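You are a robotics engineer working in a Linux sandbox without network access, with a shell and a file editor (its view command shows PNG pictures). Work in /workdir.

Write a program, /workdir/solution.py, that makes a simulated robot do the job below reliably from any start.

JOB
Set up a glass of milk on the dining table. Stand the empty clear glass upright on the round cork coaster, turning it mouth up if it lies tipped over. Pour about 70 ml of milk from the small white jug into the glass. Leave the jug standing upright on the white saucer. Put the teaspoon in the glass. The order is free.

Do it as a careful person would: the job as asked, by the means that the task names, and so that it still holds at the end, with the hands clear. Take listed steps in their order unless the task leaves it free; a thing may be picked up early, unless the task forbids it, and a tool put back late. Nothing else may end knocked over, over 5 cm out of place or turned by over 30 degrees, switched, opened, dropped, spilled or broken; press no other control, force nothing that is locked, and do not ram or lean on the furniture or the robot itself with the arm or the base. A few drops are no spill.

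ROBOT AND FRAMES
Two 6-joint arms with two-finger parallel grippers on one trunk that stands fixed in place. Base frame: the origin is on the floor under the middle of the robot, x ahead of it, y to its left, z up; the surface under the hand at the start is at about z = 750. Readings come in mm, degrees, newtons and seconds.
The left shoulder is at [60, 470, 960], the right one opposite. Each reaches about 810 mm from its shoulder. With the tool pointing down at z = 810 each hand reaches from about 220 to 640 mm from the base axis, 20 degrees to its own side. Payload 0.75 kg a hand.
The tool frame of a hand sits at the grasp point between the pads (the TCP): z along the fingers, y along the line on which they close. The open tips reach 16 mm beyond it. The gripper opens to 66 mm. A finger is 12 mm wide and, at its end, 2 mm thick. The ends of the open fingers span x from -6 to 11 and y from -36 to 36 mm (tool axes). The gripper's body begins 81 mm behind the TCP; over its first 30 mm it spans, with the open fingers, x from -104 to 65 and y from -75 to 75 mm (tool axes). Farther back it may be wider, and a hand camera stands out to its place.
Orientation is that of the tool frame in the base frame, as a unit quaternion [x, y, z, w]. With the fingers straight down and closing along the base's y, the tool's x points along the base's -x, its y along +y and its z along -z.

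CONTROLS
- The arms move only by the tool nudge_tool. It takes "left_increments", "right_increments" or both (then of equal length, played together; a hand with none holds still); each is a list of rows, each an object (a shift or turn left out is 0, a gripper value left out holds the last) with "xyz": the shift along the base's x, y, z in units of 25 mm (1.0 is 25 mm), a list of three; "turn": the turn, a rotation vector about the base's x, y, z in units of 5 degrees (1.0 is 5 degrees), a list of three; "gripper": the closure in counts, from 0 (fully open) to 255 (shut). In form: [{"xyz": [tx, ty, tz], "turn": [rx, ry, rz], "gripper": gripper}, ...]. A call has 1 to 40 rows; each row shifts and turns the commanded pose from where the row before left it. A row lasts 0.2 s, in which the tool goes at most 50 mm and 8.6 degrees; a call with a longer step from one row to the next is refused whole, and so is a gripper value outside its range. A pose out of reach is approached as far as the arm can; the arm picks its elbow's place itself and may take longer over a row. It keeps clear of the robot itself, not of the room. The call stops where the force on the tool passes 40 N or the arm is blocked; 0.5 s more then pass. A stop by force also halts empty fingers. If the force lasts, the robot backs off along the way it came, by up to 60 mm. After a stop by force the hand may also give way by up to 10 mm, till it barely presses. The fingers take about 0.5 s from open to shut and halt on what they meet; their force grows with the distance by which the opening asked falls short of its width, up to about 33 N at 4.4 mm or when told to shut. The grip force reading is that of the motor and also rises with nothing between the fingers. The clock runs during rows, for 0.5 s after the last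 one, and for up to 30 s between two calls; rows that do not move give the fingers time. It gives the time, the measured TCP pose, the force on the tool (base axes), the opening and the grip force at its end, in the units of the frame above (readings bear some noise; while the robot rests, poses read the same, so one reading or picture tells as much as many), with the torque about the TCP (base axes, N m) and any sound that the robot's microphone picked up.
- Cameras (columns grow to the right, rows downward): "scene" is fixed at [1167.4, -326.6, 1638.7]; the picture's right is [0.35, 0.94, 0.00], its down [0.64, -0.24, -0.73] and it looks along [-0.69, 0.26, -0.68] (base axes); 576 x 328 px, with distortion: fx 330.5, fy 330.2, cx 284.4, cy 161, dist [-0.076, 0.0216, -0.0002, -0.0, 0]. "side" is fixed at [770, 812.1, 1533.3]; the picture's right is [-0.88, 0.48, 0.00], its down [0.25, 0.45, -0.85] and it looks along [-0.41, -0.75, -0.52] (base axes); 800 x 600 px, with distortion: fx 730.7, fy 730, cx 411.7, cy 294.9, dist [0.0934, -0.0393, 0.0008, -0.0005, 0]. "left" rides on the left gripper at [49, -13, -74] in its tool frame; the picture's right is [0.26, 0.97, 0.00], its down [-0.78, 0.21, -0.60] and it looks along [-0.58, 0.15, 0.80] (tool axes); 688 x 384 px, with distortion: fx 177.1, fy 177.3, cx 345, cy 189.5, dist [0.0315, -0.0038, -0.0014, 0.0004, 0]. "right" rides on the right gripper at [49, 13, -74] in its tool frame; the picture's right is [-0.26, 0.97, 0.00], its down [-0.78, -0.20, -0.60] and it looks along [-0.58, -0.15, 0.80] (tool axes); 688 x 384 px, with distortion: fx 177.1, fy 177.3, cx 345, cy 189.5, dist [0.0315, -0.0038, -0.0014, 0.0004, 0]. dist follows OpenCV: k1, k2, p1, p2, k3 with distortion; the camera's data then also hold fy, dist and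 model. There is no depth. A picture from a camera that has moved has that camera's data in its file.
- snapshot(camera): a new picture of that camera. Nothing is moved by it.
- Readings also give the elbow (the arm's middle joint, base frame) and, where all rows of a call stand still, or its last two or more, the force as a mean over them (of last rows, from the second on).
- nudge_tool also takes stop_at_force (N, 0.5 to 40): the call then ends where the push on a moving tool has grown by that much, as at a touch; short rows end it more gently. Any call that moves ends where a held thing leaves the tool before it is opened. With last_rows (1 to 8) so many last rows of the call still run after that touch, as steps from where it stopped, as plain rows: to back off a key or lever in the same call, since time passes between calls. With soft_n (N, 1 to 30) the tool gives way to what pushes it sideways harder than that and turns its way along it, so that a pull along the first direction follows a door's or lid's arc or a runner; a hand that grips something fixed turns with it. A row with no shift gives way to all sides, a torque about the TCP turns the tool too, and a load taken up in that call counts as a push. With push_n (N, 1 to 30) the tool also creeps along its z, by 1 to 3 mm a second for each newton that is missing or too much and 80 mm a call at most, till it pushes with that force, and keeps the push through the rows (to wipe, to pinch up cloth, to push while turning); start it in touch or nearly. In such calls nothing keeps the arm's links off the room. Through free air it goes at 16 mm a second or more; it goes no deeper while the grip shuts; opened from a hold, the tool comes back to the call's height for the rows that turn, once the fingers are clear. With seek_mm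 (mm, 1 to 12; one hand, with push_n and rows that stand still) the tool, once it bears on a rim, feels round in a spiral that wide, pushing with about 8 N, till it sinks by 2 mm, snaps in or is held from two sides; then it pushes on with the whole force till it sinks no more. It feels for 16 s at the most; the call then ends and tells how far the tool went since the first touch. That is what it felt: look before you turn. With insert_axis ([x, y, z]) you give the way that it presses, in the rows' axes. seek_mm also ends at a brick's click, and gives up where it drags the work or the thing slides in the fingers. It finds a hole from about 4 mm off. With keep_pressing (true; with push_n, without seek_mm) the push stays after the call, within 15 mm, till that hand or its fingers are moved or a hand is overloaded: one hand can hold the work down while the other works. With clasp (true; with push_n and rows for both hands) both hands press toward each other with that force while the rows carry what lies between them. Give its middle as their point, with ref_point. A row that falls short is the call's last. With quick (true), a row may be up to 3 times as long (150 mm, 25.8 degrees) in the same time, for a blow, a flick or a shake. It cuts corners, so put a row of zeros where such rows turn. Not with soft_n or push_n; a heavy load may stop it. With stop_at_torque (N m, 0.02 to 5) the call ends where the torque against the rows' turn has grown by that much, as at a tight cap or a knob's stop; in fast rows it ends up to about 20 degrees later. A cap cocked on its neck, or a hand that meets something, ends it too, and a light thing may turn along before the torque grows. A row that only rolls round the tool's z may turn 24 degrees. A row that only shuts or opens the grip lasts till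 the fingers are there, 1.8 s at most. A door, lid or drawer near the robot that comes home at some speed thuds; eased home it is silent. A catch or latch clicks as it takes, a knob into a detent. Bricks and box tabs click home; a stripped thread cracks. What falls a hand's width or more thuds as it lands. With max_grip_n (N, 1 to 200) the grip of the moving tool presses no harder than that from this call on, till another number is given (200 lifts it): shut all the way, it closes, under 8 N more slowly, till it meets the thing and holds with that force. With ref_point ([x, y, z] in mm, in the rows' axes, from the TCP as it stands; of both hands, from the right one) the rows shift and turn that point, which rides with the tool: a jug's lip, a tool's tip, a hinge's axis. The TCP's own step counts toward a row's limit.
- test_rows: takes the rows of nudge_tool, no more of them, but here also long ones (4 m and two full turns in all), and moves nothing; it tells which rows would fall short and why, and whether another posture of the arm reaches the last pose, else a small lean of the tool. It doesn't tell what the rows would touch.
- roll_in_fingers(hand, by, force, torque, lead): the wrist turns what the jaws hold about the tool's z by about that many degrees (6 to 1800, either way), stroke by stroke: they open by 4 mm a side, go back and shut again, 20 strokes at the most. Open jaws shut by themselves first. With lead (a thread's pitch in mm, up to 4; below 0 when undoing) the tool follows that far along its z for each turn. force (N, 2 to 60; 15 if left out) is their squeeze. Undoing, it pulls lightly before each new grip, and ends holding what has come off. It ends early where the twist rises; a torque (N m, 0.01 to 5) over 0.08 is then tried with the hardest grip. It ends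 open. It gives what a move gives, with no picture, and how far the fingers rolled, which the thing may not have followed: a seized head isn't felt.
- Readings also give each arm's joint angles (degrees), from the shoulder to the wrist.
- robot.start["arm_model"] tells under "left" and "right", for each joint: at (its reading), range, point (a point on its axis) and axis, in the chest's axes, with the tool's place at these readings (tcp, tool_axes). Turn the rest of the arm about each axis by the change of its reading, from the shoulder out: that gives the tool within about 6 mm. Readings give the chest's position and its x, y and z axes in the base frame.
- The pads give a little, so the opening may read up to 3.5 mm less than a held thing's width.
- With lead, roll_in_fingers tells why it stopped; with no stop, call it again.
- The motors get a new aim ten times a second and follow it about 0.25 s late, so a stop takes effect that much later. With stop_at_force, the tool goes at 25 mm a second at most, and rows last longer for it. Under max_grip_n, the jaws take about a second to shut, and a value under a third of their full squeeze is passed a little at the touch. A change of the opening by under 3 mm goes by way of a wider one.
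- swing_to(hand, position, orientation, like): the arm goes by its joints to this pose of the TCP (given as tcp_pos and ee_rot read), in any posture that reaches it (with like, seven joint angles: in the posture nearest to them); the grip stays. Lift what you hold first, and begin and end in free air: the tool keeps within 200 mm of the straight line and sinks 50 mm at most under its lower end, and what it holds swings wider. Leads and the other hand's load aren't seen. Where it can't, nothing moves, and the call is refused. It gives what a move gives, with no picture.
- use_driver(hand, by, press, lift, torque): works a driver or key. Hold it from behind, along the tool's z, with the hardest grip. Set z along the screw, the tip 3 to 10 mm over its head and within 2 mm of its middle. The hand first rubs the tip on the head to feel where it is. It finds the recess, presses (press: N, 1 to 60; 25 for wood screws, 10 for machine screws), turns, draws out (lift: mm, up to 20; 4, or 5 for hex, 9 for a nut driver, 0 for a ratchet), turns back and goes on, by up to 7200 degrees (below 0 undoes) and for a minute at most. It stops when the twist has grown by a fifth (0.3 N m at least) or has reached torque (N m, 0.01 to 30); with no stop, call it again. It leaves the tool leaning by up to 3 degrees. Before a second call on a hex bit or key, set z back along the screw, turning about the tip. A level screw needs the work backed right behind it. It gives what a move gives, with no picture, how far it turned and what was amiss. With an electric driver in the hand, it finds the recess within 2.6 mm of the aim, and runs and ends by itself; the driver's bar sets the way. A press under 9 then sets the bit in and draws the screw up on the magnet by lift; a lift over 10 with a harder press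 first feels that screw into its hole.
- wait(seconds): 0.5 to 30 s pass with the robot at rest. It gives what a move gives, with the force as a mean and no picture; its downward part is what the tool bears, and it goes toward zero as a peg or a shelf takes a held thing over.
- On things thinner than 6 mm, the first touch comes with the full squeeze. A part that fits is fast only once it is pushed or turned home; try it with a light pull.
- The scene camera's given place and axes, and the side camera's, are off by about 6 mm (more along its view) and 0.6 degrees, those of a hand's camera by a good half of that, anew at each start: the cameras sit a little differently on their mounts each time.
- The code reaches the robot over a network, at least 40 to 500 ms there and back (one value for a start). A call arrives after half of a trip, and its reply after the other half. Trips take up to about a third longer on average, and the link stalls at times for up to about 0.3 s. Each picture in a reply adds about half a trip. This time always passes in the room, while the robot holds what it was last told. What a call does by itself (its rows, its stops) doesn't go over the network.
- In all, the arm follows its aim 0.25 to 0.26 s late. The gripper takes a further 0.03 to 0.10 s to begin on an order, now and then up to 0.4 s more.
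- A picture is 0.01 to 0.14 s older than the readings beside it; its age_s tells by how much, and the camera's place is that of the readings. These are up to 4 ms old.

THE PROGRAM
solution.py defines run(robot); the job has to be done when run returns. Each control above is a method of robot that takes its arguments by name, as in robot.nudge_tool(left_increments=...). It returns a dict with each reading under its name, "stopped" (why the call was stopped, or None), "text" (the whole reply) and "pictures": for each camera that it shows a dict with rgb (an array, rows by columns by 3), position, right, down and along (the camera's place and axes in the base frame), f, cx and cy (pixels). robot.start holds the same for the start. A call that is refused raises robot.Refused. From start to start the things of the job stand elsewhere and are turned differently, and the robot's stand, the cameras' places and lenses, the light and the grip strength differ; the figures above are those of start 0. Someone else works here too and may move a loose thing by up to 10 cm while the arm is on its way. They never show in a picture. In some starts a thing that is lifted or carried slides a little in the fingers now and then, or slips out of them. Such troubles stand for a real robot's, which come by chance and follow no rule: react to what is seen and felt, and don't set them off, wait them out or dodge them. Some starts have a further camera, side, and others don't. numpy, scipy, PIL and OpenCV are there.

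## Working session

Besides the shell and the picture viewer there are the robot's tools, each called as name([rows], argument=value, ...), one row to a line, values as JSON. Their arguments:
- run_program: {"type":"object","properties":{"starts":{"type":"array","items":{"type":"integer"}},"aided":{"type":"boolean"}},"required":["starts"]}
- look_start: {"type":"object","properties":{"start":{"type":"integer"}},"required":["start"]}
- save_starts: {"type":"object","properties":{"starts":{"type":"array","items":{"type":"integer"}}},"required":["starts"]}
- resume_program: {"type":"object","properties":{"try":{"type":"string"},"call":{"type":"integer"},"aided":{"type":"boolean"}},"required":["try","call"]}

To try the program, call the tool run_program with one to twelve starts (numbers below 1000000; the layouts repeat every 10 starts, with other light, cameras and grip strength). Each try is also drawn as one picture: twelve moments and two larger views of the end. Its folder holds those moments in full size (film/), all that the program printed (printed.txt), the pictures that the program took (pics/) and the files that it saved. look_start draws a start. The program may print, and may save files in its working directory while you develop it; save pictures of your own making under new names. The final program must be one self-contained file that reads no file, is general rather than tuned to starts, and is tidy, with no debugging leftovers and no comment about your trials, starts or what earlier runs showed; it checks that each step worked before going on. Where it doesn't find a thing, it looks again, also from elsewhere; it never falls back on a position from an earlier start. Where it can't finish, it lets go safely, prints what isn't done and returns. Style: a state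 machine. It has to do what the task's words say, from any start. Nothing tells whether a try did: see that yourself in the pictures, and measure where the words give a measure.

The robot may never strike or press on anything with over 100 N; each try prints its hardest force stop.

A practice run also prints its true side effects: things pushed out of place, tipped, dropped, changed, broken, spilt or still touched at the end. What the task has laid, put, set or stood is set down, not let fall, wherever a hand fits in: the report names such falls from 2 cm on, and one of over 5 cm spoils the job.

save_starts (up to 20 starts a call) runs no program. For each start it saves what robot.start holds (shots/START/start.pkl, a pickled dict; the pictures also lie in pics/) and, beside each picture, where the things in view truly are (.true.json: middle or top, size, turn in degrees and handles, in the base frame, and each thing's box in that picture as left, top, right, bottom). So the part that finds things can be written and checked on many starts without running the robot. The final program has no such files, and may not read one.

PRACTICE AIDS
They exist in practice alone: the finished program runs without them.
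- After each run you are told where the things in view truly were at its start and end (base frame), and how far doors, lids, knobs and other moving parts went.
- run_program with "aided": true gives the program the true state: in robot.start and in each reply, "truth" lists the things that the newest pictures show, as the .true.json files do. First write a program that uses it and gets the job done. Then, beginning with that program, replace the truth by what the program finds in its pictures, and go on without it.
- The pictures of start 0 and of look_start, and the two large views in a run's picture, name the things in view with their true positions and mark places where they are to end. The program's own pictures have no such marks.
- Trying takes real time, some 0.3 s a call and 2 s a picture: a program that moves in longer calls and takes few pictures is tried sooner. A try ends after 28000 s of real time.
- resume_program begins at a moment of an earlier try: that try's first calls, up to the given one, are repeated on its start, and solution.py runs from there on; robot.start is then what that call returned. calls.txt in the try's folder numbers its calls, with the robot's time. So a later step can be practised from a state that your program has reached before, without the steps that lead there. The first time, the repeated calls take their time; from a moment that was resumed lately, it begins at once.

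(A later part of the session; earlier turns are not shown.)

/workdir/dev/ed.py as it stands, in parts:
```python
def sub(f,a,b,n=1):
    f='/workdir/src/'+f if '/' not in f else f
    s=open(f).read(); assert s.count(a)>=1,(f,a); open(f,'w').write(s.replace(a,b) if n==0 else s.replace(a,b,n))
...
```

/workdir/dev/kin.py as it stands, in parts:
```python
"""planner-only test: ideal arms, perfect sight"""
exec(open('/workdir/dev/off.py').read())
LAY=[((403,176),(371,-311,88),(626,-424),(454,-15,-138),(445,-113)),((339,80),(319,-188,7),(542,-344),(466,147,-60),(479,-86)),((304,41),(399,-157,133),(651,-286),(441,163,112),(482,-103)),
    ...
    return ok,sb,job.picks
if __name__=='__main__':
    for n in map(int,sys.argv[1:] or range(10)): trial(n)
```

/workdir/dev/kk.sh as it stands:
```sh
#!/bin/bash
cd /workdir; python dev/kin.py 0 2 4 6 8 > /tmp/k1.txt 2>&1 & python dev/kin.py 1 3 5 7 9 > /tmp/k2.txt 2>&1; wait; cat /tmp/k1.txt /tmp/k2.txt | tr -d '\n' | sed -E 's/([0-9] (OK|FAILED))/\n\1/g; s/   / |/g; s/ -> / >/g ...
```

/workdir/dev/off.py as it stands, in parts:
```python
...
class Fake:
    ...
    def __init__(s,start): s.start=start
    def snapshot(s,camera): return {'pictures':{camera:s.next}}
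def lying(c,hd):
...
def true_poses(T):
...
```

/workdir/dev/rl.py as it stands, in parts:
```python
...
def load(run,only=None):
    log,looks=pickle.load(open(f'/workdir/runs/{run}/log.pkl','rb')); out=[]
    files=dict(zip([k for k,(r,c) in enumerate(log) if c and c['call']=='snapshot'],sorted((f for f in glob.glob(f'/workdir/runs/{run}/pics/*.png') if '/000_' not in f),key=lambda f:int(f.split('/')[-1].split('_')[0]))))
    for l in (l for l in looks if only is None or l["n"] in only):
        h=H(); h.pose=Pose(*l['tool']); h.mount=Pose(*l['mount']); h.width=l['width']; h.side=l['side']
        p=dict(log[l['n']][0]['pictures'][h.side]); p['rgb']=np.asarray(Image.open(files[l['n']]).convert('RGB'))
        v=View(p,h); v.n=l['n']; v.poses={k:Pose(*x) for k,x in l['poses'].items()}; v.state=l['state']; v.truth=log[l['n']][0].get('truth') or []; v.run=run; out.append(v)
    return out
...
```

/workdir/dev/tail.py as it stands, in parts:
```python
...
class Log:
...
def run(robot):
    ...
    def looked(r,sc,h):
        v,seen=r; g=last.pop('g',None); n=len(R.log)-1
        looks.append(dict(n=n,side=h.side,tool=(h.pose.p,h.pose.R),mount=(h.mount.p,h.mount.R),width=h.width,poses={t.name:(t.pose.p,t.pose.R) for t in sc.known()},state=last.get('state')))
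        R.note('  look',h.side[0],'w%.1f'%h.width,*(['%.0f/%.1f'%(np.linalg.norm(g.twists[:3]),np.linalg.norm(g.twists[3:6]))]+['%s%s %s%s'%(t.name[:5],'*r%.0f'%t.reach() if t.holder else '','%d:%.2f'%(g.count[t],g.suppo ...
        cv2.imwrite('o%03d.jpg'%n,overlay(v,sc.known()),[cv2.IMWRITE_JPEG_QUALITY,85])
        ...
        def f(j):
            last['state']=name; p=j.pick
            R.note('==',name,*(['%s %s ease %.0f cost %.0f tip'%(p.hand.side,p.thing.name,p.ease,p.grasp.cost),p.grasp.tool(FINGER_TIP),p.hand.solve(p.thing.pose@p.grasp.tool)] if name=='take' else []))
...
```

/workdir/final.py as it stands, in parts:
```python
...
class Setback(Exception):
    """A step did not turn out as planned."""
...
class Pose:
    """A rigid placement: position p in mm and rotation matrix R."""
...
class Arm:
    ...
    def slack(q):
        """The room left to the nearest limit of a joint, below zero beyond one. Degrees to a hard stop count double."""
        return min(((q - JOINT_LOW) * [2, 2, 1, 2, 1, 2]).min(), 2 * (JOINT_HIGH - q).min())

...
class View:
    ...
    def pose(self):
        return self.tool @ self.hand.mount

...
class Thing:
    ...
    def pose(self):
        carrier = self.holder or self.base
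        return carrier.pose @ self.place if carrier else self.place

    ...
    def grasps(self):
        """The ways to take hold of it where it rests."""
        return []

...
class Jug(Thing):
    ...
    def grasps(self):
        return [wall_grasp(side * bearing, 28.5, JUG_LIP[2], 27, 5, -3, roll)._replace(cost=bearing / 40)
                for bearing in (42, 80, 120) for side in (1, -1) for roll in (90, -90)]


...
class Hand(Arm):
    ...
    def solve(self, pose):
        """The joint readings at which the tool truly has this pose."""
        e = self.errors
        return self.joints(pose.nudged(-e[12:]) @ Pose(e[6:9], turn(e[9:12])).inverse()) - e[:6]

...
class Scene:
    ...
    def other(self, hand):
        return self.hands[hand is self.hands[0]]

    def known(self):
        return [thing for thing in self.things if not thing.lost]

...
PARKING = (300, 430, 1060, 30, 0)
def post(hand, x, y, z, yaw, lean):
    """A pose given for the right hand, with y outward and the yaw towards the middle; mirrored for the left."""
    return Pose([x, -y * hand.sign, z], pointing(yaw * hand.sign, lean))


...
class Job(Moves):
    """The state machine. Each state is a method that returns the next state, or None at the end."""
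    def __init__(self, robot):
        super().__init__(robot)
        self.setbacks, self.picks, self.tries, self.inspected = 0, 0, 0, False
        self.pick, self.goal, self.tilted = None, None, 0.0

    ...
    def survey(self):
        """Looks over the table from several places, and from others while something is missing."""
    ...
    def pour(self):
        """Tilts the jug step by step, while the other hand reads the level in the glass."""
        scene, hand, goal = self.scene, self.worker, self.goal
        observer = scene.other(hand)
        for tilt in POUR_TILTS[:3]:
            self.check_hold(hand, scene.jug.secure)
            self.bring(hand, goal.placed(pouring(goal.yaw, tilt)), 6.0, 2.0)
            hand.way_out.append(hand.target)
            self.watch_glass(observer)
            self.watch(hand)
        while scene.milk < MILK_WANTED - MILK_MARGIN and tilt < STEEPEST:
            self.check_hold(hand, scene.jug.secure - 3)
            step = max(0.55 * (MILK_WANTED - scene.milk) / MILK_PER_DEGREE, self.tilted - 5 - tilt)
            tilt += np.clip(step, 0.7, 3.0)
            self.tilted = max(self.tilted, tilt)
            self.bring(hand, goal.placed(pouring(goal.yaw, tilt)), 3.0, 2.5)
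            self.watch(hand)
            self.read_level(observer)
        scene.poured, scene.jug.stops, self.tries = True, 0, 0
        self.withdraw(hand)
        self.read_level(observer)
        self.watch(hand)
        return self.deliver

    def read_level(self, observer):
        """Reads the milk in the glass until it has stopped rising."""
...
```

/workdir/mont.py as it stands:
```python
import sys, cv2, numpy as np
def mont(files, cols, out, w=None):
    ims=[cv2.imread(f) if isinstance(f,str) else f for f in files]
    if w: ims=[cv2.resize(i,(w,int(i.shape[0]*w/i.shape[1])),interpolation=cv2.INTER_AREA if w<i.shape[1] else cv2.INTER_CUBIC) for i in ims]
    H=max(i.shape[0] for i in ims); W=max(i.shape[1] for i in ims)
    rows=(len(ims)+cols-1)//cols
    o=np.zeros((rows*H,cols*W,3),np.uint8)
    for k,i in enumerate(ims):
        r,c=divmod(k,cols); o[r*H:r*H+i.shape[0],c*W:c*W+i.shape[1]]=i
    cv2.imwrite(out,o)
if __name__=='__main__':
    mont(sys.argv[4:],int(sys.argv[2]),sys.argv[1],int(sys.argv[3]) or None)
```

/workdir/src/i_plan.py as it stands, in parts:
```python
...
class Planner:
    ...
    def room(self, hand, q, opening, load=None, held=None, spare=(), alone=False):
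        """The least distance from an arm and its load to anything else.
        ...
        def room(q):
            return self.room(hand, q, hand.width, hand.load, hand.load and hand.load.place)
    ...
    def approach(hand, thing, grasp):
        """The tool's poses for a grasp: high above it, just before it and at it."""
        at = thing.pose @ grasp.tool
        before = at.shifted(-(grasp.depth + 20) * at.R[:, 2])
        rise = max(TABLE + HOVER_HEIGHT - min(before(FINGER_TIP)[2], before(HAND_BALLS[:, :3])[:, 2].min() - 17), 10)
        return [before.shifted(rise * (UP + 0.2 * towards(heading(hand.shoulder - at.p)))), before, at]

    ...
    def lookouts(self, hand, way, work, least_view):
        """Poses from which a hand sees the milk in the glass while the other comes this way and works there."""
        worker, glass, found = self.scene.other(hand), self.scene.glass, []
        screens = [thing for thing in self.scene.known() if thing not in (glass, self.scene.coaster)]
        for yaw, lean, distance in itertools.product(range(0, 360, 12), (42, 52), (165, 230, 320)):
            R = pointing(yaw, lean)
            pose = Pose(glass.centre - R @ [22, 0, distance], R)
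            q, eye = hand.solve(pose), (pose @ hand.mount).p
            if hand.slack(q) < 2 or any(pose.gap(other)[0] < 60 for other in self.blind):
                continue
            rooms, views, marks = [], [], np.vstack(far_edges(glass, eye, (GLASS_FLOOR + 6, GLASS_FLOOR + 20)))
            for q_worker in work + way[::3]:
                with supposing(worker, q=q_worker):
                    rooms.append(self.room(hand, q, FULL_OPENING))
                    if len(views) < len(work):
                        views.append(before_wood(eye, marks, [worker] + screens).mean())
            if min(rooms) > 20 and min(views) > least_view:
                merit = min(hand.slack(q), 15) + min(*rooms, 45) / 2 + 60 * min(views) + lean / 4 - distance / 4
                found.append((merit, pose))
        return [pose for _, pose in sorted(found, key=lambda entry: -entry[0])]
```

```bash
cd /workdir && for d in runs/01[1-4]_*; do echo -n "$(basename $d): "; grep "tilt .* milk" $d/notes.txt | sed -E 's/.*tilt ([0-9.]+) milk ([0-9.]+)/\1:\2/' | awk -F: '$2>0||$1>54{printf "%.0f:%.0f ",$1,$2}'; echo; done | cut -c1-150
```

```text
011_start1: 
011_start9: 
012_start1: 58:0 58:1 63:33 66:48 69:56 70:61 71:72 2:66 
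012_start9: 57:1 60:11 63:29 66:37 70:54 71:60 72:71 0:65 
013_start50: 58:1 60:19 63:34 66:47 70:52 70:57 72:64 71:65 73:74 0:68 
013_start52: 
013_start53: 55:0 57:0 60:26 63:30 66:47 68:55 70:61 71:73 2:67 
013_start54: 
013_start55: 54:0 57:1 60:26 64:46 66:55 67:52 69:59 70:60 71:73 2:67 
013_start56: 57:0 60:13 63:33 66:45 69:57 71:62 69:62 73:74 1:68 
013_start57: 55:0 57:0 60:1 63:31 66:46 68:55 70:70 5:65 
013_start58: 57:1 60:20 63:31 66:51 68:56 70:71 3:66 
014_start50: 57:0 60:24 63:33 66:55 68:53 70:58 70:61 73:73 2:67 
014_start52: 
014_start54: 33:1 36:1 39:1 45:1 48:1 51:1 54:1 57:1 60:13 63:29 66:45 68:54 70:66 71:70 1:65 
014_start57: 55:0 56:0 60:21 63:36 66:50 70:60 69:60 70:61 71:71 1:66 
014_start58: 57:1 60:18 63:33 66:53 68:55 69:63 70:74 5:69 
014_start61: 54:0 57:0 60:18 63:30 66:46 69:62 69:62 70:64 71:71 2:66 
014_start63: 57:0 60:21 63:32 66:43 68:54 70:64 71:74 10:71 
014_start69: 54:0 57:0 60:16 63:34 66:46 70:57 70:59 72:59 72:62 74:62 75:62 75:62 75:63 76:66 78:75 4:69 
```

```bash
cd /workdir && python - <<'E'
exec(open('dev/ed.py').read())
s=open('src/i_plan.py').read()
if '(42, 52), (165' in s:
    sub('i_plan.py',"(42, 52), (165, 230, 320)","(42, 52, 62), (165, 230, 320)")
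    sub('i_plan.py',"merit = min(hand.slack(q), 15) + min(*rooms, 45) / 2 + 60 * min(views) + lean / 4 - distance / 4\n                found.append((merit, pose))",
    "merit = min(hand.slack(q), 15) + min(*rooms, 45) / 2 + 60 * min(views)\n                found.append((merit - abs(lean - 52) / 4 - distance / 4, pose))")
s=open('src/l_job.py').read()
if 'dry_tilt' not in s:
    sub('l_job.py',"self.pick, self.goal, self.tilted = None, None, 0.0","self.pick, self.goal = None, None\n        self.tilted, self.dry_tilt = 0.0, 66.0      # the jug's steepest tilt so far, and that by which milk has to show")
    sub('l_job.py',"""            self.read_level(observer)
        scene.poured,""","""            self.read_level(observer)
            if scene.milk < 10 and tilt > self.dry_tilt:
                self.dry_tilt += 5.0
                self.planner.blind.append(observer.pose)
                raise Setback('no milk is seen in the glass')
        scene.poured,""")
E
./mk.sh; grep -n "dry_tilt\|abs(lean" final.py; timeout 500 dev/kk.sh
```

```text
1385:                found.append((merit - abs(lean - 52) / 4 - distance / 4, pose))
1628:        self.tilted, self.dry_tilt = 0.0, 66.0      # the jug's steepest tilt so far, and that by which milk has to show
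1814:            if scene.milk < 10 and tilt > self.dry_tilt:
1815:                self.dry_tilt += 5.0

0 OK 7s | r glass e25 b180q99 >rest [290 -50] y90q92 | r jug e25 b-42q93 >pour glass y330q80 >rest saucer y285q63 | l glass e25 b0q69 >rest coaster y120q98 | r spoon e25 x3 c3q67 >rest [390 |0] y240q77 | l spoon e23 x-48 c0q59 >dip glass y240q73
2 OK 76s | r jug e25 b42q97 >rest [ 440 -250] y120q97 | r glass e25 b180q97 >rest [ 290 -100] y90q99 | r jug e25 b42q99 >pour glass y105q67 >rest [390 -50] y90q58 | r jug e22 b42q58 >rest saucer y180q44 | r glass e25 b0q46 >rest coaster y300q59 | l spoon e25 x-48 c0q69 >dip glass y30q71
4 OK 5s | r jug e25 b42q99 >rest [ 290 -200] y90q99 | r glass e20 b180q98 >rest coaster y90q87 | r jug e25 b-42q87 >pour glass y330q69 >rest saucer y285q77 | l spoon e25 x-48 c0q71 >dip glass y60q79
6 OK 4s | r glass e25 b180q98 >rest coaster y105q64 | r jug e25 b-42q68 >pour glass y330q56 >rest saucer y300q65 | l spoon e19 x-11 c16q61 >rest [490 100] y30q79 | l spoon e22 x-48 c0q58 >dip glass y45q65
8 OK 4s | r glass e25 b180q98 >rest [290 -50] y90q83 | r jug e25 b42q87 >pour glass y330q73 >rest saucer y120q47 | l glass e25 b0q71 >rest coaster y120q99 | l spoon e25 x-48 c0q71 >dip glass y30q91
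1 OK 4s | r glass e16 b180q98 >rest [290 -50] y90q92 | r jug e25 b42q92 >pour glass y330q75 >rest saucer y300q69 | l glass e25 b0q69 >rest coaster y105q91 | l spoon e25 x-48 c0q87 >dip glass y45q83
3 OK 7s | r glass e25 b180q98 >rest coaster y105q83 | r jug e25 b-42q71 >pour glass y330q73 >rest saucer y225q58 | l spoon e17 x2 c12q61 >rest [440  50] y90q74 | l spoon e25 x-13 c3q68 >rest [440  50] y90q71 | r spoon e22 x-34 c6q67 >dip glass y150q67
5 OK 7s | r glass e25 b180q99 >rest coaster y90q75 | r jug e25 b-42q77 >pour glass y330q50 >rest saucer y240q53 | l spoon e13 x2 c12q61 >rest [490 150] y240q71 | l spoon e25 x-48 c0q68 >dip glass y180q68
7 OK 26s | r glass e25 b180q98 >rest [290 -50] y90q89 | r jug e25 b42q90 >pour glass y330q72 >rest saucer y165q46 | l glass e25 b0q70 >rest coaster y105q99 | l spoon e17 x3 c19q64 >rest [390  50] y90q75 | r spoon e25 x-35 c3q64 >dip glass y210q64
9 OK 6s | r glass e25 b180q98 >rest [ 390 -150] y90q91 | r jug e25 b42q93 >pour glass y330q75 >rest saucer y300q92 | r glass e25 b0q75 >rest coaster y300q58 | l spoon e22 x-48 c0q58 >dip glass y180q70
```

run_program(starts=[50,52,57,58,63,47,48,45], aided=true)

```text
start 50: the program ran to its end; ended at 618 s after 431 calls; force stops 0; side effects: none; picture: runs/015_start50/film.png
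truly, at the start (base frame, mm): tumbler middle [445.0, -113.0, 788.0], turned -71.0 degrees; coaster top [403.0, 176.0, 756.0], turned -98.0 degrees; milk jug middle [371.0, -311.0, 800.0], turned 88.0 degrees; saucer top [626.0, -424.0, 756.0], turned 64.0 degrees; teaspoon middle [454.0, -15.0, 757.0], turned -138.0 degrees
truly, at the end (base frame, mm): tumbler middle [401.0, 172.0, 802.0], turned -71.0 degrees; coaster top [405.0, 175.0, 756.0], turned -98.0 degrees; milk jug middle [623.0, -442.0, 806.0], turned -104.0 degrees; saucer top [626.0, -424.0, 756.0], turned 64.0 degrees; teaspoon middle [407.0, 183.0, 823.0], turned -116.0 degrees; coaster middle [405.0, 175.0, 753.0], turned -98.0 degrees; saucer middle [626.0, -424.0, 760.0], turned 64.0 degrees
Done. The glass holds 66 ml.

start 52: the program ran to its end; ended at 601 s after 477 calls; force stops 0; side effects: none; picture: runs/015_start52/film.png
truly, at the start (base frame, mm): tumbler middle [482.0, -103.0, 787.0], turned -64.0 degrees; coaster top [304.0, 41.0, 756.0], turned -82.0 degrees; milk jug middle [399.0, -157.0, 800.0], turned 133.0 degrees; saucer top [651.0, -286.0, 756.0], turned -92.0 degrees; teaspoon middle [441.0, 163.0, 757.0], turned 112.0 degrees
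truly, at the end (base frame, mm): tumbler middle [304.0, 45.0, 802.0], turned -21.0 degrees; coaster top [306.0, 44.0, 756.0], turned -82.0 degrees; milk jug middle [640.0, -276.0, 806.0], turned 126.0 degrees; saucer top [651.0, -286.0, 756.0], turned -92.0 degrees; teaspoon middle [293.0, 38.0, 823.0], turned 29.0 degrees
Done. The glass holds 64 ml.

start 57: the program ran to its end; ended at 163 s after 83 calls; force stops 0; side effects: none; picture: runs/015_start57/film.png
truly, at the start (base frame, mm): tumbler middle [479.0, -86.0, 788.0], turned 82.0 degrees; coaster top [251.0, 135.0, 756.0], turned -67.0 degrees; milk jug middle [412.0, -349.0, 800.0], turned -83.0 degrees; saucer top [652.0, -283.0, 756.0], turned -114.0 degrees; teaspoon middle [635.0, 123.0, 757.0], turned 157.0 degrees; lid middle [600.0, -100.0, 857.0], turned 0.0 degrees
truly, at the end (base frame, mm): tumbler middle [479.0, -86.0, 788.0], turned 82.0 degrees; coaster top [251.0, 135.0, 756.0], turned -67.0 degrees; milk jug middle [412.0, -349.0, 800.0], turned -83.0 degrees; saucer top [652.0, -283.0, 756.0], turned -114.0 degrees; teaspoon middle [635.0, 123.0, 757.0], turned 157.0 degrees; coaster middle [251.0, 135.0, 753.0], turned -67.0 degrees
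No way to go on was found.
Not done: the glass on the coaster; about 70 ml of milk in the glass; the jug on the saucer; the teaspoon in the glass. The glass holds 0 ml.

start 58: the program ran to its end; ended at 554 s after 377 calls; force stops 0; side effects: none; picture: runs/015_start58/film.png
truly, at the start (base frame, mm): tumbler middle [479.0, -86.0, 788.0], turned 82.0 degrees; coaster top [319.0, 170.0, 756.0], turned -96.0 degrees; milk jug middle [319.0, -273.0, 800.0], turned -84.0 degrees; saucer top [664.0, -396.0, 756.0], turned -123.0 degrees; teaspoon middle [473.0, 184.0, 757.0], turned 81.0 degrees
truly, at the end (base frame, mm): tumbler middle [323.0, 167.0, 802.0], turned -51.0 degrees; coaster top [321.0, 169.0, 756.0], turned -96.0 degrees; milk jug middle [656.0, -384.0, 806.0], turned 126.0 degrees; saucer top [664.0, -396.0, 756.0], turned -124.0 degrees; teaspoon middle [312.0, 161.0, 823.0], turned 28.0 degrees; coaster middle [321.0, 169.0, 753.0], turned -96.0 degrees
Done. The glass holds 67 ml.

start 63: the program ran to its end; ended at 742 s after 593 calls; force stops 0; side effects: none; picture: runs/015_start63/film.png
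truly, at the start (base frame, mm): tumbler middle [479.0, -86.0, 788.0], turned 82.0 degrees; coaster top [298.0, -36.0, 756.0], turned -55.0 degrees; milk jug middle [463.0, -225.0, 800.0], turned 91.0 degrees; saucer top [627.0, -268.0, 756.0], turned 115.0 degrees; teaspoon middle [563.0, 28.0, 757.0], turned 136.0 degrees; lid middle [600.0, -100.0, 857.0], turned 0.0 degrees; coaster middle [298.0, -36.0, 753.0], turned -55.0 degrees
truly, at the end (base frame, mm): tumbler middle [300.0, -34.0, 802.0], turned -72.0 degrees; coaster top [298.0, -35.0, 756.0], turned -55.0 degrees; milk jug middle [629.0, -284.0, 806.0], turned -75.0 degrees; saucer top [627.0, -268.0, 756.0], turned 115.0 degrees; teaspoon middle [312.0, -44.0, 826.0], turned 168.0 degrees
Setback: the jug is not between the fingers.
Setback: the right arm was stopped: stopped in row 8 (right hand): the held thing left the tool; the commanded pose is now the measured one.
Setback: the coaster is not seen where it was.
Done. The glass holds 65 ml.

start 47: the program ran to its end; ended at 960 s after 727 calls; force stops 2, the hardest at 40 N; side effects: none; picture: runs/015_start47/film.png
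truly, at the start (base frame, mm): tumbler middle [479.0, -86.0, 788.0], turned 82.0 degrees; coaster top [251.0, 135.0, 756.0], turned -67.0 degrees; milk jug middle [412.0, -349.0, 800.0], turned -83.0 degrees; saucer top [652.0, -283.0, 756.0], turned -114.0 degrees; teaspoon middle [635.0, 123.0, 757.0], turned 157.0 degrees; lid middle [600.0, -100.0, 857.0], turned 0.0 degrees
truly, at the end (base frame, mm): tumbler middle [252.0, 126.0, 802.0], turned -56.0 degrees; coaster top [255.0, 129.0, 756.0], turned -68.0 degrees; milk jug middle [641.0, -275.0, 806.0], turned 141.0 degrees; saucer top [652.0, -283.0, 756.0], turned -114.0 degrees; teaspoon middle [244.0, 136.0, 823.0], turned -69.0 degrees; coaster middle [255.0, 129.0, 753.0], turned -68.0 degrees
Setback: the teaspoon is not seen where it was.
Setback: the left arm was stopped: stopped in row 1 (left hand): the force on the tool passed its limit at 40 N (the readings are from after the stop); the commanded pose is now the measured one.
Setback: the teaspoon is not seen where it was.
Setback: the coaster is not seen where it was.
Done. The glass holds 69 ml.

start 48: the program ran to its end; ended at 153 s after 83 calls; force stops 0; side effects: none; picture: runs/015_start48/film.png
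truly, at the start (base frame, mm): tumbler middle [479.0, -86.0, 788.0], turned 82.0 degrees; coaster top [319.0, 170.0, 756.0], turned -96.0 degrees; milk jug middle [319.0, -273.0, 800.0], turned -84.0 degrees; saucer top [664.0, -396.0, 756.0], turned -123.0 degrees; teaspoon middle [473.0, 184.0, 757.0], turned 81.0 degrees; lid middle [600.0, -100.0, 857.0], turned 0.0 degrees
truly, at the end (base frame, mm): tumbler middle [479.0, -86.0, 788.0], turned 82.0 degrees; coaster top [319.0, 170.0, 756.0], turned -96.0 degrees; milk jug middle [319.0, -273.0, 800.0], turned -84.0 degrees; saucer top [664.0, -396.0, 756.0], turned -123.0 degrees; teaspoon middle [473.0, 184.0, 757.0], turned 81.0 degrees; coaster middle [319.0, 170.0, 753.0], turned -96.0 degrees
Not found: coaster.
Not done: the glass on the coaster; about 70 ml of milk in the glass; the jug on the saucer; the teaspoon in the glass. The glass holds 0 ml.

start 45: the program ran to its end; ended at 483 s after 375 calls; force stops 0; side effects: none; picture: runs/015_start45/film.png
truly, at the start (base frame, mm): tumbler middle [474.0, -131.0, 788.0], turned -80.0 degrees; coaster top [368.0, -33.0, 756.0], turned 39.0 degrees; milk jug middle [377.0, -324.0, 800.0], turned 1.0 degrees; saucer top [576.0, -279.0, 756.0], turned 137.0 degrees; teaspoon middle [632.0, 109.0, 757.0], turned -177.0 degrees; lid middle [604.0, -101.0, 857.0], turned 2.0 degrees; coaster middle [368.0, -33.0, 753.0], turned 39.0 degrees
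truly, at the end (base frame, mm): tumbler middle [369.0, -31.0, 802.0], turned -136.0 degrees; coaster top [369.0, -32.0, 756.0], turned 38.0 degrees; milk jug middle [573.0, -259.0, 806.0], turned 105.0 degrees; saucer top [576.0, -279.0, 756.0], turned 137.0 degrees; teaspoon middle [382.0, -34.0, 823.0], turned 180.0 degrees; saucer middle [576.0, -279.0, 760.0], turned 137.0 degrees
Done. The glass holds 65 ml.
```

```bash
cd /workdir && for s in 57 48; do echo "--- $s"; grep -v "   force" runs/015_start$s/notes.txt | cut -c1-260 | head -50; done
```

```text
--- 57
[0 0s] == calibrate
[5 7s] mount [ 5.1 -0.2 -8.1 -0.5  0.2 -0.3] 0.86
[10 13s] mount [ 1.2 -0.3 -7.3  0.4  0.1 -0.3] 0.93
[10 13s] == survey
[14 20s]   look r w66.1 0/0.2 sauce 39:1.00(-8,6,0) coast 58:1.00(-9,1,0) jug 181:0.99(5,-2,0)
[16 23s]   look r w66.1 2/0.4 coast 64:0.98(-6,-2,0) jug 199:0.99(5,4,0)
[18 26s]   look r w66.1 2/0.1 sauce 59:1.00(-4,3,0) jug 204:0.98(4,-3,0)
[20 31s]   look r w66.1 2/0.8 sauce 90:1.00(-3,-0,0) coast 21:0.94(-3,-5,0) jug 58:1.00(3,-2,0)
[22 33s]   look r w66.1 4/0.1 jug 200:0.97(4,-1,0)
[26 39s]   look l w66.0 8/2.8 sauce 12:0.03(-4,7,0) coast 60:1.00(-8,-2,0)
[28 42s]   look l w66.0 12/1.4 sauce OUT(-6,8,0) coast 79:1.00(-13,-5,0)
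[30 45s]   look l w66.0 0/0.0
[32 49s]   look l w66.0 2/0.7 sauce OUT(-6,9,0) coast 27:0.90(-14,-4,0)
[34 52s]   look l w66.0 3/1.5 sauce 39:0.30(-8,14,0) jug OUT(5,-9,0)
[34 52s] found saucer [ 648. -281.  767.] y0 t0; coaster [231. 132. 753.] y0 t0; jug [ 409. -343.  800.] y-81 t0; tea tin [ 592. -100.  808.] y88 t0; glass [475. -85. 786.] y179 t87;
[38 63s]   look r w66.1 6/0.9 sauce 52:1.00(-4,7,0) jug 218:1.00(4,-5,0) tea t 52:0.60 glass 140:0.76(-3,-5,-2)
[40 65s]   look r w66.1 1/0.2 sauce 16:1.00(-4,7,0) jug 163:0.98(3,-5,0) tea t 56:0.40 glass 99:0.84(-3,-5,-2)
[42 68s]   look r w66.1 2/0.3 sauce 61:1.00(-4,7,0) jug 103:0.95(3,-5,0) tea t 131:0.77 glass 94:0.54(-3,-5,-2)
[44 72s]   look r w66.1 2/0.1 sauce 131:1.00(-3,8,0) tea t 95:0.55 glass 126:0.61(-4,-5,-2)
[46 75s]   look r w66.1 1/0.1 sauce 30:1.00(-3,8,0) coast 47:0.97(-12,-4,0) jug 265:0.97(3,-6,0) tea t 61:0.51 glass 57:0.59(-4,-5,-2)
[50 82s]   look l w66.0 0/0.0 sauce OUT(-3,8,0) tea t OUT glass OUT(-4,-5,-2)
[52 84s]   look l w66.0 14/4.5 coast 34:1.00(-10,-3,0) jug 84:1.00(10,5,0) glass 90:0.80(4,6,-2)
[54 87s]   look l w66.0 0/0.0
[56 92s]   look l w66.0 10/2.6 sauce 14:0.16(-2,6,0) jug OUT(3,-4,0) tea t 48:0.35 glass 174:0.75(-3,-4,-2)
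[58 94s]   look l w66.0 2/0.4 coast 61:0.94(-8,-3,0) tea t 30:0.57
[58 94s] found saucer [ 650. -278.  767.] y0 t0; coaster [243. 132. 753.] y0 t0; jug [ 412. -347.  800.] y-82 t0; tea tin [ 582. -105.  808.] y89 t0; glass [474. -84. 786.] y180 t87;
[62 102s]   look r w66.1 1/0.1 sauce 43:1.00(-2,5,0) jug 166:0.98(3,-4,0) tea t 116:0.46 glass 114:0.59(-3,-4,-2)
[64 104s]   look r w66.1 1/0.1 sauce 44:1.00(-3,5,0) jug 157:0.98(3,-4,0) glass 153:0.58(-3,-4,-2)
[66 107s]   look r w66.1 1/0.2 sauce 88:1.00(-3,5,0) jug 219:0.80(2,-4,0)
[68 111s]   look r w66.1 0/0.2 sauce 77:1.00(-3,5,0) tea t 142:0.46 glass 88:0.62(-3,-4,-2)
[70 114s]   look r w66.1 2/0.1 sauce 31:1.00(-3,5,0) jug 121:1.00(2,-4,0) glass 37:0.65(-3,-3,-2)
[74 119s]   look l w66.0 0/0.0 tea t OUT
[76 122s]   look l w66.0 5/2.3 coast 13:0.90(-7,-3,0) tea t 36:0.89 glass 94:0.71(2,4,-2)
[78 125s]   look l w66.0 0/0.0
[80 129s]   look l w66.0 1/0.3 tea t 58:0.71
[82 131s]   look l w66.0 2/0.4 coast 20:1.00(-8,-3,0)
[82 131s] found saucer [ 649. -278.  767.] y0 t0; coaster [243. 132. 753.] y0 t0; jug [ 412. -348.  800.] y-82 t0; tea tin [ 587. -106.  808.] y90 t0; teaspoon [622. 119. 757.] y156 t0; glass [474. -85. 786.] y180 t87;
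[82 131s] PRINT No way to go on was found.
[82 131s] == give_up
[82 131s] == recover
[82 131s] == recover
[82 131s] == recover
[82 131s] == finish
[83 163s] PRINT Not done: the glass on the coaster; about 70 ml of milk in the glass; the jug on the saucer; the teaspoon in the glass. The glass holds 0 ml.
--- 48
[0 0s] == calibrate
[5 7s] mount [-2.5 -3.7  2.8 -0.2  0.3 -0.3] 0.85
[10 13s] mount [ 3.1 -1.7 -7.8  0.6  0.1  0. ] 0.93
[10 13s] == survey
[14 20s]   look r w66.0 not aligned
[16 24s]   look r w66.0 0/0.1 jug 242:1.00(4,-0,0)
[18 28s]   look r w66.0 2/1.9 jug 224:0.93(-0,-4,0)
[20 32s]   look r w66.0 0/0.0
[22 34s]   look r w66.0 4/0.9 jug 174:0.99(2,-5,0)
[26 40s]   look l w65.9 not aligned
[28 44s]   look l w65.9 not aligned
[30 48s]   look l w65.9 not aligned
[32 54s]   look l w65.9 not aligned
[34 58s]   look l w65.9 not aligned
[34 58s] found saucer [ 665. -397.  767.] y0 t0; jug [ 320. -277.  800.] y-84 t0; tea tin [ 599. -100.  808.] y6 t0; teaspoon [477. 188. 757.] y81 t0; glass [479. -84. 786.] y180 t87;
[38 68s]   look r w66.0 4/0.2 sauce 24:1.00(3,-2,0) tea t 68:0.62 teasp 91:0.91(-1,6,0) glass 139:0.78(-1,2,-2)
[40 71s]   look r w66.0 2/0.1 jug 265:0.99(-1,1,0) tea t 51:0.31 teasp 76:0.97(-2,5,0) glass 103:0.79(-1,2,-2)
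[42 74s]   look r w66.0 2/0.4 sauce 63:1.00(3,-2,0) jug 243:0.89(-2,0,0) tea t 133:0.71 glass 84:0.50(-2,2,-2)
[44 78s]   look r w66.0 1/0.4 sauce 177:1.00(3,-2,0) tea t 94:0.32 teasp 61:0.89(-2,6,0) glass 131:0.58(-2,2,-2)
[46 80s]   look r w66.0 1/0.3 sauce 29:1.00(3,-2,0) jug 178:0.93(-2,0,0) tea t 51:0.62 glass 79:0.65(-2,2,-2)
[50 88s]   look l w65.9 not aligned
[52 91s]   look l w65.9 not aligned
[54 96s]   look l w65.9 not aligned
[56 102s]   look l w65.9 not aligned
[58 106s]   look l w65.9 not aligned
[58 106s] found saucer [ 667. -398.  767.] y0 t0; jug [ 320. -274.  800.] y-83 t0; tea tin [ 601. -100.  808.] y1 t0; teaspoon [473. 187. 757.] y81 t0; glass [480. -86. 786.] y179 t87;
[62 114s]   look r w66.0 1/0.2 sauce 62:1.00(2,-2,0) jug 23:0.94(-2,1,0) tea t 120:0.48 glass 122:0.52(-1,2,-2)
[64 116s]   look r w66.0 1/0.1 sauce 53:1.00(2,-2,0) jug 185:1.00(-2,1,0) glass 133:0.83(-1,2,-2)
[66 119s]   look r w66.0 1/0.4 sauce 103:1.00(1,-2,0) jug 209:0.91(-1,1,0)
[68 123s]   look r w66.0 2/0.2 sauce 90:1.00(2,-2,0) tea t 120:0.63 glass 86:0.53(-1,2,-2)
[70 125s]   look r w66.0 1/0.2 sauce 56:1.00(2,-2,0) jug 265:1.00(-1,1,0) glass 20:0.74(-1,2,-2)
[74 131s]   look l w65.9 not aligned
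[76 135s]   look l w65.9 not aligned
[78 139s]   look l w65.9 not aligned
[80 146s]   look l w65.9 not aligned
[82 150s]   look l w65.9 not aligned
[82 150s] found saucer [ 666. -398.  767.] y0 t0; jug [ 319. -274.  800.] y-83 t0; tea tin [ 601. -100.  808.] y1 t0; teaspoon [474. 187. 757.] y81 t0; glass [480. -86. 786.] y179 t87;
[82 150s] PRINT Not found: coaster.
[82 150s] == give_up
[82 150s] == recover
[82 150s] == recover
[82 150s] == recover
[82 150s] == finish
[83 153s] PRINT Not done: the glass on the coaster; about 70 ml of milk in the glass; the jug on the saucer; the teaspoon in the glass. The glass holds 0 ml.
```

```bash
cd /workdir && for d in runs/015_*; do echo $d $(stat -c %y $d/o014.jpg | cut -c12-19) $(stat -c %y $d/film.png | cut -c12-19); done; cd runs/015_start48 && python /workdir/dev/mont.py /workdir/viz/a.png 2 800 o014.jpg o016.jpg o026.jpg o028.jpg o030.jpg o034.jpg 2>&1 | tail -1; ls /workdir/mont.py /workdir/dev/mont.py
```

```text
runs/015_start45 21:48:18 00:00:00
runs/015_start47 21:48:11 00:00:00
runs/015_start48 21:48:51 00:00:00
runs/015_start50 21:48:48 00:00:00
runs/015_start52 21:48:46 00:00:00
runs/015_start57 21:48:15 00:00:00
runs/015_start58 21:48:50 00:00:00
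runs/015_start63 21:48:14 00:00:00
python3.13: can't open file '/workdir/dev/mont.py': [Errno 2] No such file or directory
/workdir/mont.pyls: cannot access '/workdir/dev/mont.py': No such file or directory
```

```bash
cd /workdir && ls -la --time-style=full-iso runs/015_start47 | sed -n '1,8p' ; ls -la --time-style=full-iso runs/015_start47/notes.txt runs/015_start48/notes.txt solution.py; cd runs/015_start48 && python /workdir/mont.py /workdir/viz/a.png 2 800 o014.jpg o016.jpg o026.jpg o028.jpg o030.jpg o034.jpg
```

```text
total 26252
drwxr-xr-x  4 agent agent    4096 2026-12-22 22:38:55.487181358 +0000 .
drwxr-xr-x 51 agent agent    4096 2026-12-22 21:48:19.511036219 +0000 ..
-rw-r--r--  1 agent agent   15972 1970-01-01 00:00:00.000000000 +0000 calls.txt
drwxr-xr-x  2 agent agent    4096 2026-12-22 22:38:55.351181352 +0000 film
-rw-r--r--  1 agent agent 1186511 1970-01-01 00:00:00.000000000 +0000 film.png
-rw-r--r--  1 agent agent 5946146 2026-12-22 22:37:13.499176482 +0000 log.pkl
-rw-r--r--  1 agent agent   26525 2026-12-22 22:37:13.443176480 +0000 notes.txt
-rw-r--r-- 1 agent agent 26525 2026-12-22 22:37:13.443176480 +0000 runs/015_start47/notes.txt
-rw-r--r-- 1 agent agent  2929 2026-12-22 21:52:30.667048226 +0000 runs/015_start48/notes.txt
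-rw-r--r-- 1 agent agent 95287 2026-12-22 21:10:11.602926843 +0000 solution.py
```

View /workdir/viz/a.png

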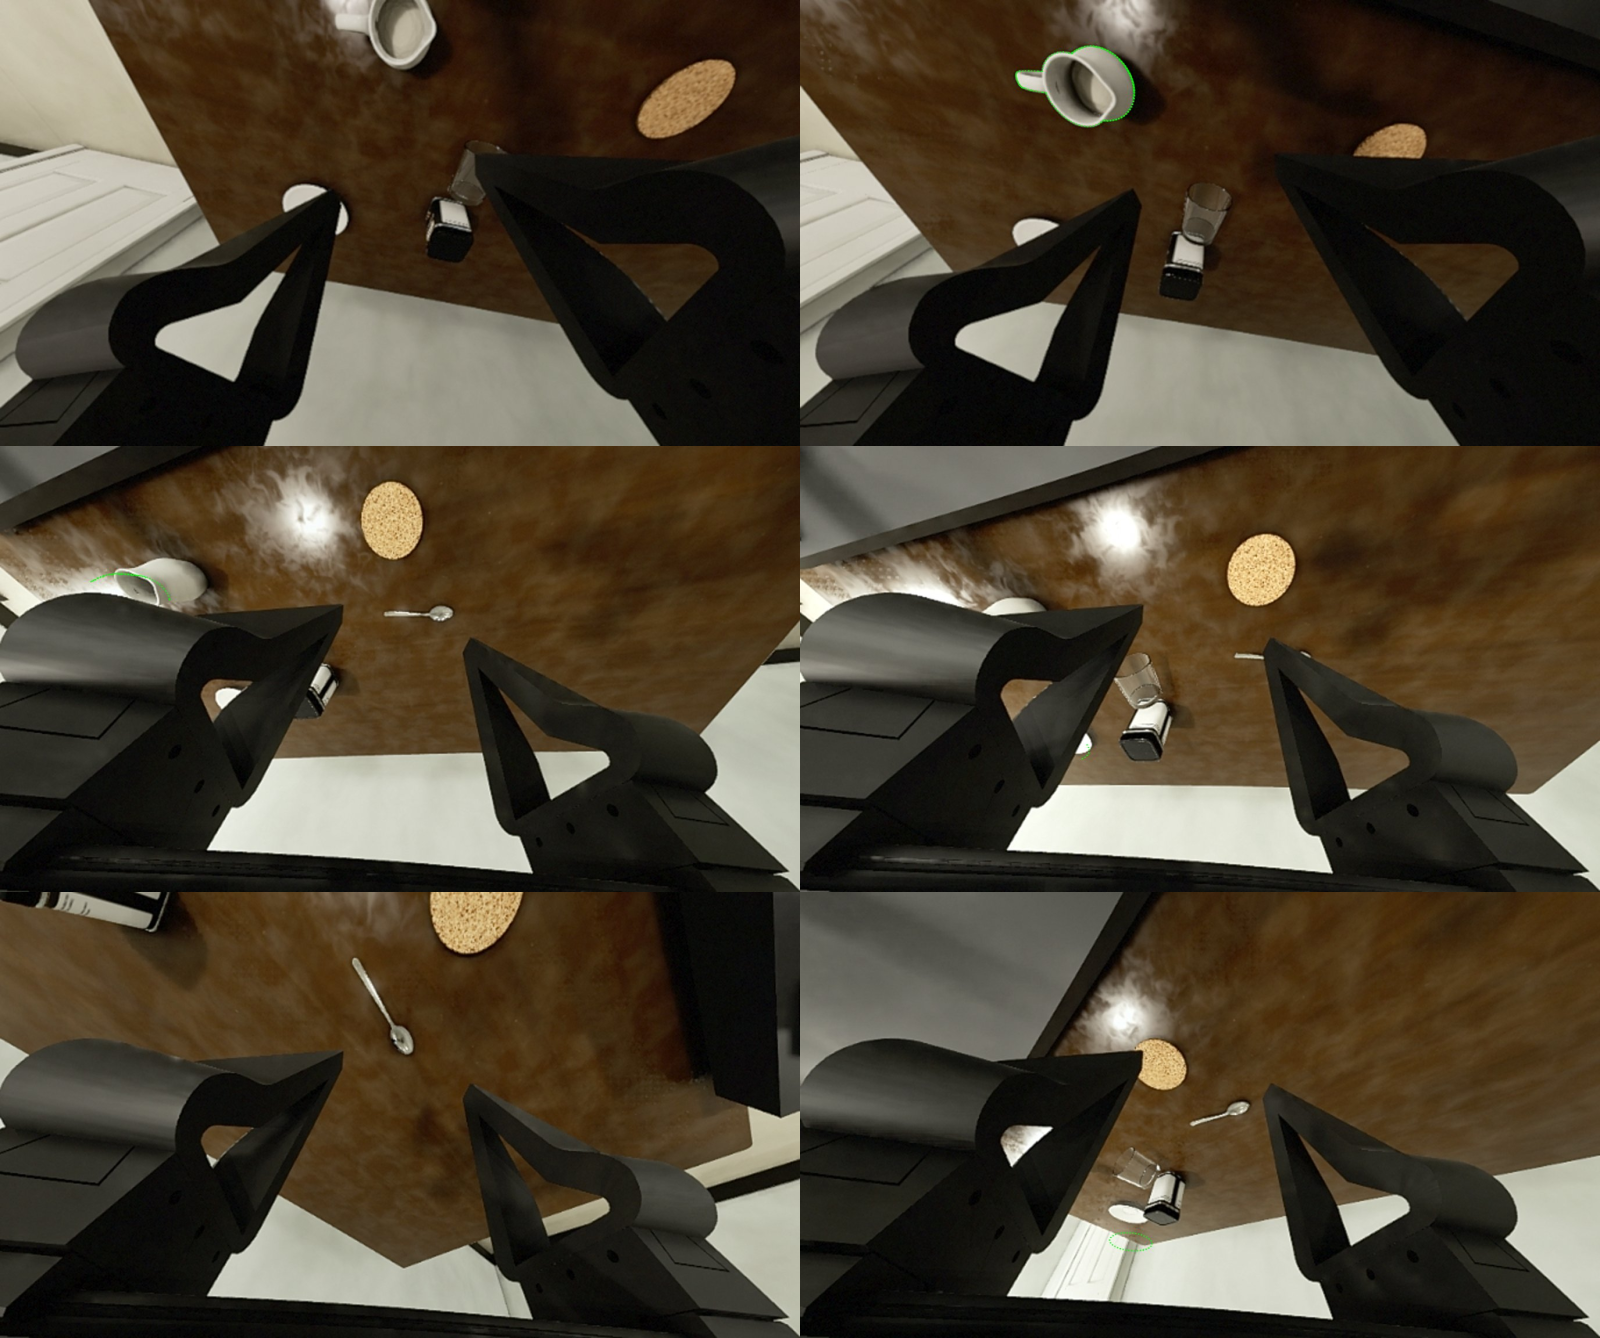

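```bash
cd /workdir && ls dev runs shots 2>/dev/null | tr '\n' ' '; echo; for f in dev/sv*.py dev/surv*.py dev/rep*.py; do [ -f $f ] && echo "## $f" && cat $f; done; for d in runs/01[2-5]_*; do echo -n "$(basename $d | cut -c1-3,10-) "; grep -c "not aligned" $d/notes.txt | tr '\n' ' '; grep -n "== take" $d/notes.txt | head -1 | sed -E 's/.*\[([0-9]+) .*/\1/' | tr '\n' ';'; done
```

```text
dev: ba.pkl ba.py e1.py e2.py e3.py e4.py e5.py e6.py e7.py ed.py em.py eng.py fing.py hx.py kin.py kinr.py kk.sh lib0.py look.py nt.sh off.py plot.py rl.py t1.py t10.py t11.py t12.py t13.py t14.py t15.py t16.py t17.py t18.py t19.py t2.pkl t2.py t20.py t3.py t4.py t5.py t6.py t7.py t8.py t9.py tail.py vis0.py  runs: 002_start1 003_start1 004_start1 005_start1 005_start24 005_start36 006_start6 007_start6 008_start6 009_start16 009_start6 010_start40 010_start41 010_start42 010_start43 010_start44 010_start45 010_start46 010_start47 010_start48 010_start49 011_start1 011_start9 012_start1 012_start9 013_start50 013_start52 013_start53 013_start54 013_start55 013_start56 013_start57 013_start58 014_start50 014_start52 014_start54 014_start57 014_start58 014_start61 014_start63 014_start69 015_start45 015_start47 015_start48 015_start50 015_start52 015_start57 015_start58 015_start63  shots: 0 1 10 11 12 13 14 15 16 17 18 19 2 3 4 5 6 7 8 9 
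0121 0 38;0129 0 38;01350 4 34;01352 0 34;01353 12 34;01354 0 34;01355 0 34;01356 0 34;01357 7 34;01358 1 34;01450 0 34;01452 0 34;01454 0 34;01457 0 34;01458 1 34;01461 0 34;01463 0 34;01469 0 34;01545 0 34;01547 0 34;01548 16 01550 0 34;01552 0 34;01557 0 01558 1 34;01563 0 34;
```

```bash
cd /workdir && cat > dev/sv.py <<'E'
"""replays recorded surveys"""
exec(open('/workdir/dev/off.py').read())
from PIL import Image
class Rob:
    Refused=RuntimeError
    def __init__(s,start): s.start=start
    def snapshot(s,camera): return {'pictures':{camera:s.next}}
def recorded(run):
    log,looks=pickle.load(open(f'/workdir/runs/{run}/log.pkl','rb'))
    files=dict(zip([k for k,(r,c) in enumerate(log) if c and c['call']=='snapshot'],sorted((f for f in glob.glob(f'/workdir/runs/{run}/pics/*.png') if '/000_' not in f),key=lambda f:int(f.split('/')[-1].split('_')[0]))))
    out=[]
    for l in looks:
        if l.get('state')!='survey' or l['n']>100: break
        p=dict(log[l['n']][0]['pictures'][l['side']]); p['rgb']=np.asarray(Image.open(files[l['n']]).convert('RGB')); out.append((l,p))
    T=[t for r,c in log[:40][::-1] for t in r.get('truth') or []]
    return log[0][0],out,true_poses(T)
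def replay(run,verbose=False,rounds=3):
    start,shots,T=recorded(run); rob=Rob(start); job=Job(rob); s=job.scene; H={h.side:h for h in s.hands}; queue=list(shots); last={}; flags=[]
    for l,p in shots: H[l['side']].mount=Pose(*l['mount'])
    acc=s.belief.accept
    def accept(g): last['g']=g; acc(g)
    s.belief.accept=accept
    class End(Exception): pass
    def swing(h,pose):
        if not queue: raise End
        if queue[0][0]['side']!=h.side: raise Setback('x')
        l,rob.next=queue.pop(0); h.width=l['width']; last['n']=l['n']
    job.swing=swing; job.park=lambda h:None
    for h in s.hands: h.grip=lambda *a,**k:None
    look=s.look
    def lk(h,*a,**k):
        r=look(h,*a,**k); g=last.pop('g',None); o=s.other(h)
        h.q=h.solve(post(h,*PARKING)) if False else h.q
        flags.append('-' if not g else str(min(9,int(np.linalg.norm(g.twists[3:6])))) + 'X'*sum(t not in g.count for t in s.known()))
        if verbose: print(last['n'],h.side[0],*(['%.0f/%.1f'%(np.linalg.norm(g.twists[:3]),np.linalg.norm(g.twists[3:6]))]+['%s %s'%(t.name[:5],'%d:%.2f'%(g.count[t],g.support[t]) if t in g.count else 'OUT') for t in s.known() if g.count.get(t,99)>0] if g else ['not aligned']))
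        return r
    s.look=lk
    def park(h): h.q=h.wanted=h.solve(post(h,*PARKING))
    job.park=park
    t0=time.time()
    try: nxt=job.survey().__name__
    except End: nxt='MORE'
    for h in s.hands: park(h)
    E={t:(t.centre-T[t.name](t.middle))[:2] for t in s.known() if t.name in T}; m=np.mean(list(E.values()),0) if E else 0
    print(run[:3]+run[9:],nxt,len(shots)-len(queue),'%.0fs'%(time.time()-t0),' '.join(flags),'| drift',np.round(m),*['%s%.0f'%(t.name[:4],np.linalg.norm(e-m)) for t,e in E.items()],*['NO-'+t.name for t in s.things if t.lost],flush=True)
    return job
if __name__=='__main__':
    for run in sys.argv[1:]: replay(run.split('/')[-1],len(sys.argv)==2)
E
python dev/sv.py 015_start57 | tail -1; cat > /tmp/a.py <<'E'
__name__='x'; exec(open('/workdir/dev/sv.py').read())
job=replay('015_start57'); s=job.scene; P=job.planner
for h in s.hands: print(h.side,h.errors)
for g in s.glass.grasps():
    for h in s.hands:
        path=np.array([h.solve(p) for p in P.approach(h,s.glass,g)]); print(h.side,path[-1].round(),[round(h.slack(q)) for q in path],[round(P.room(h,q,29,spare=[s.glass],alone=True)) for q in path])
print(s.glass.pose.p,s.glass.pose.R)
E
python /tmp/a.py
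```

```text
01557 decide 30 14s 0 0 0 0 0 2 1X 0 0X 1X 0 0 0 0 0 0XXX 4 0 2X 0 0 0 0 0 0 0X 2 0 0 0 | drift [-7. -1.] sauc7 coas2 jug7 tea 8 teas7 glas3
01557 decide 30 14s 0 0 0 0 0 2 1X 0 0X 1X 0 0 0 0 0 0XXX 4 0 2X 0 0 0 0 0 0 0X 2 0 0 0 | drift [-7. -1.] sauc7 coas2 jug7 tea 8 teas7 glas3
right [ 1.6   0.    0.24 -2.72 -0.73  0.12 -0.63 -1.35  1.39  0.17 -0.45  0.07  1.8  -0.13  0.18  0.01 -0.06 -0.01]
left [ 0.57 -0.51  0.81 -5.1  -0.24  1.11 -2.15  4.47  2.73 -0.47 -0.49  0.62  1.84  0.15  0.44 -0.02 -0.2   0.39]
right [ 62.  44.  98. -95.  59.  49.] [50, 49, 44] [80, 49, 33]
left [-71.  70.  40.  83.  65. 164.] [4, 4, -9] [64, 49, 33]
right [  62.   43.  100.  -97.   59. -129.] [49, 49, 45] [80, 49, 33]
left [-72.  73.  36.  81.  66. -14.] [20, 0, -14] [60, 49, 33]
[519.58 -85.03 784.1 ] [[-0.05 -0.   -1.  ]
 [ 0.   -1.    0.  ]
 [-1.    0.    0.05]]
```

```bash
cd /workdir && cp -r src src_v3 && R=$(ls -d runs/010_* runs/01[35]_* runs/014_start6* runs/012_* | grep -v "015_start5[02]\|013_start5[78]\|010_start4[578]") && echo $R | tr ' ' '\n' > /tmp/svruns.txt && wc -l /tmp/svruns.txt && cat > dev/svall.sh <<'E'
#!/bin/bash
cd /workdir; python dev/sv.py $(sed -n '1~2p' /tmp/svruns.txt) > /tmp/s1.txt 2>&1 & python dev/sv.py $(sed -n '2~2p' /tmp/svruns.txt) > /tmp/s2.txt 2>&1; wait; cat /tmp/s1.txt /tmp/s2.txt | sort | cut -c1-190
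E
chmod +x dev/svall.sh; dev/svall.sh
```

```text
24 /tmp/svruns.txt
                             ~~~~~~^^^^^^^^^^^^^^^^^^^^^^^^^^^^^^^^^^^^^
                             ~~~~~~^^^^^^^^^^^^^^^^^^^^^^^^^^^^^^^^^^^^^
                  ~~~~~~~~^^^^^
                  ~~~~~~~~^^^^^
    ^^^^^^^^^
    ^^^^^^^^^
    for run in sys.argv[1:]: replay(run.split('/')[-1],len(sys.argv)==2)
    for run in sys.argv[1:]: replay(run.split('/')[-1],len(sys.argv)==2)
    log,looks=pickle.load(open(f'/workdir/runs/{run}/log.pkl','rb'))
    log,looks=pickle.load(open(f'/workdir/runs/{run}/log.pkl','rb'))
    start,shots,T=recorded(run); rob=Rob(start); job=Job(rob); s=job.scene; H={h.side:h for h in s.hands}; queue=list(shots); last={}; flags=[]
    start,shots,T=recorded(run); rob=Rob(start); job=Job(rob); s=job.scene; H={h.side:h for h in s.hands}; queue=list(shots); last={}; flags=[]
  File "/workdir/dev/sv.py", line 18, in replay
  File "/workdir/dev/sv.py", line 18, in replay
  File "/workdir/dev/sv.py", line 48, in <module>
  File "/workdir/dev/sv.py", line 48, in <module>
  File "/workdir/dev/sv.py", line 9, in recorded
  File "/workdir/dev/sv.py", line 9, in recorded
Traceback (most recent call last):
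Traceback (most recent call last):
ValueError: too many values to unpack (expected 2)
ValueError: too many values to unpack (expected 2)
```

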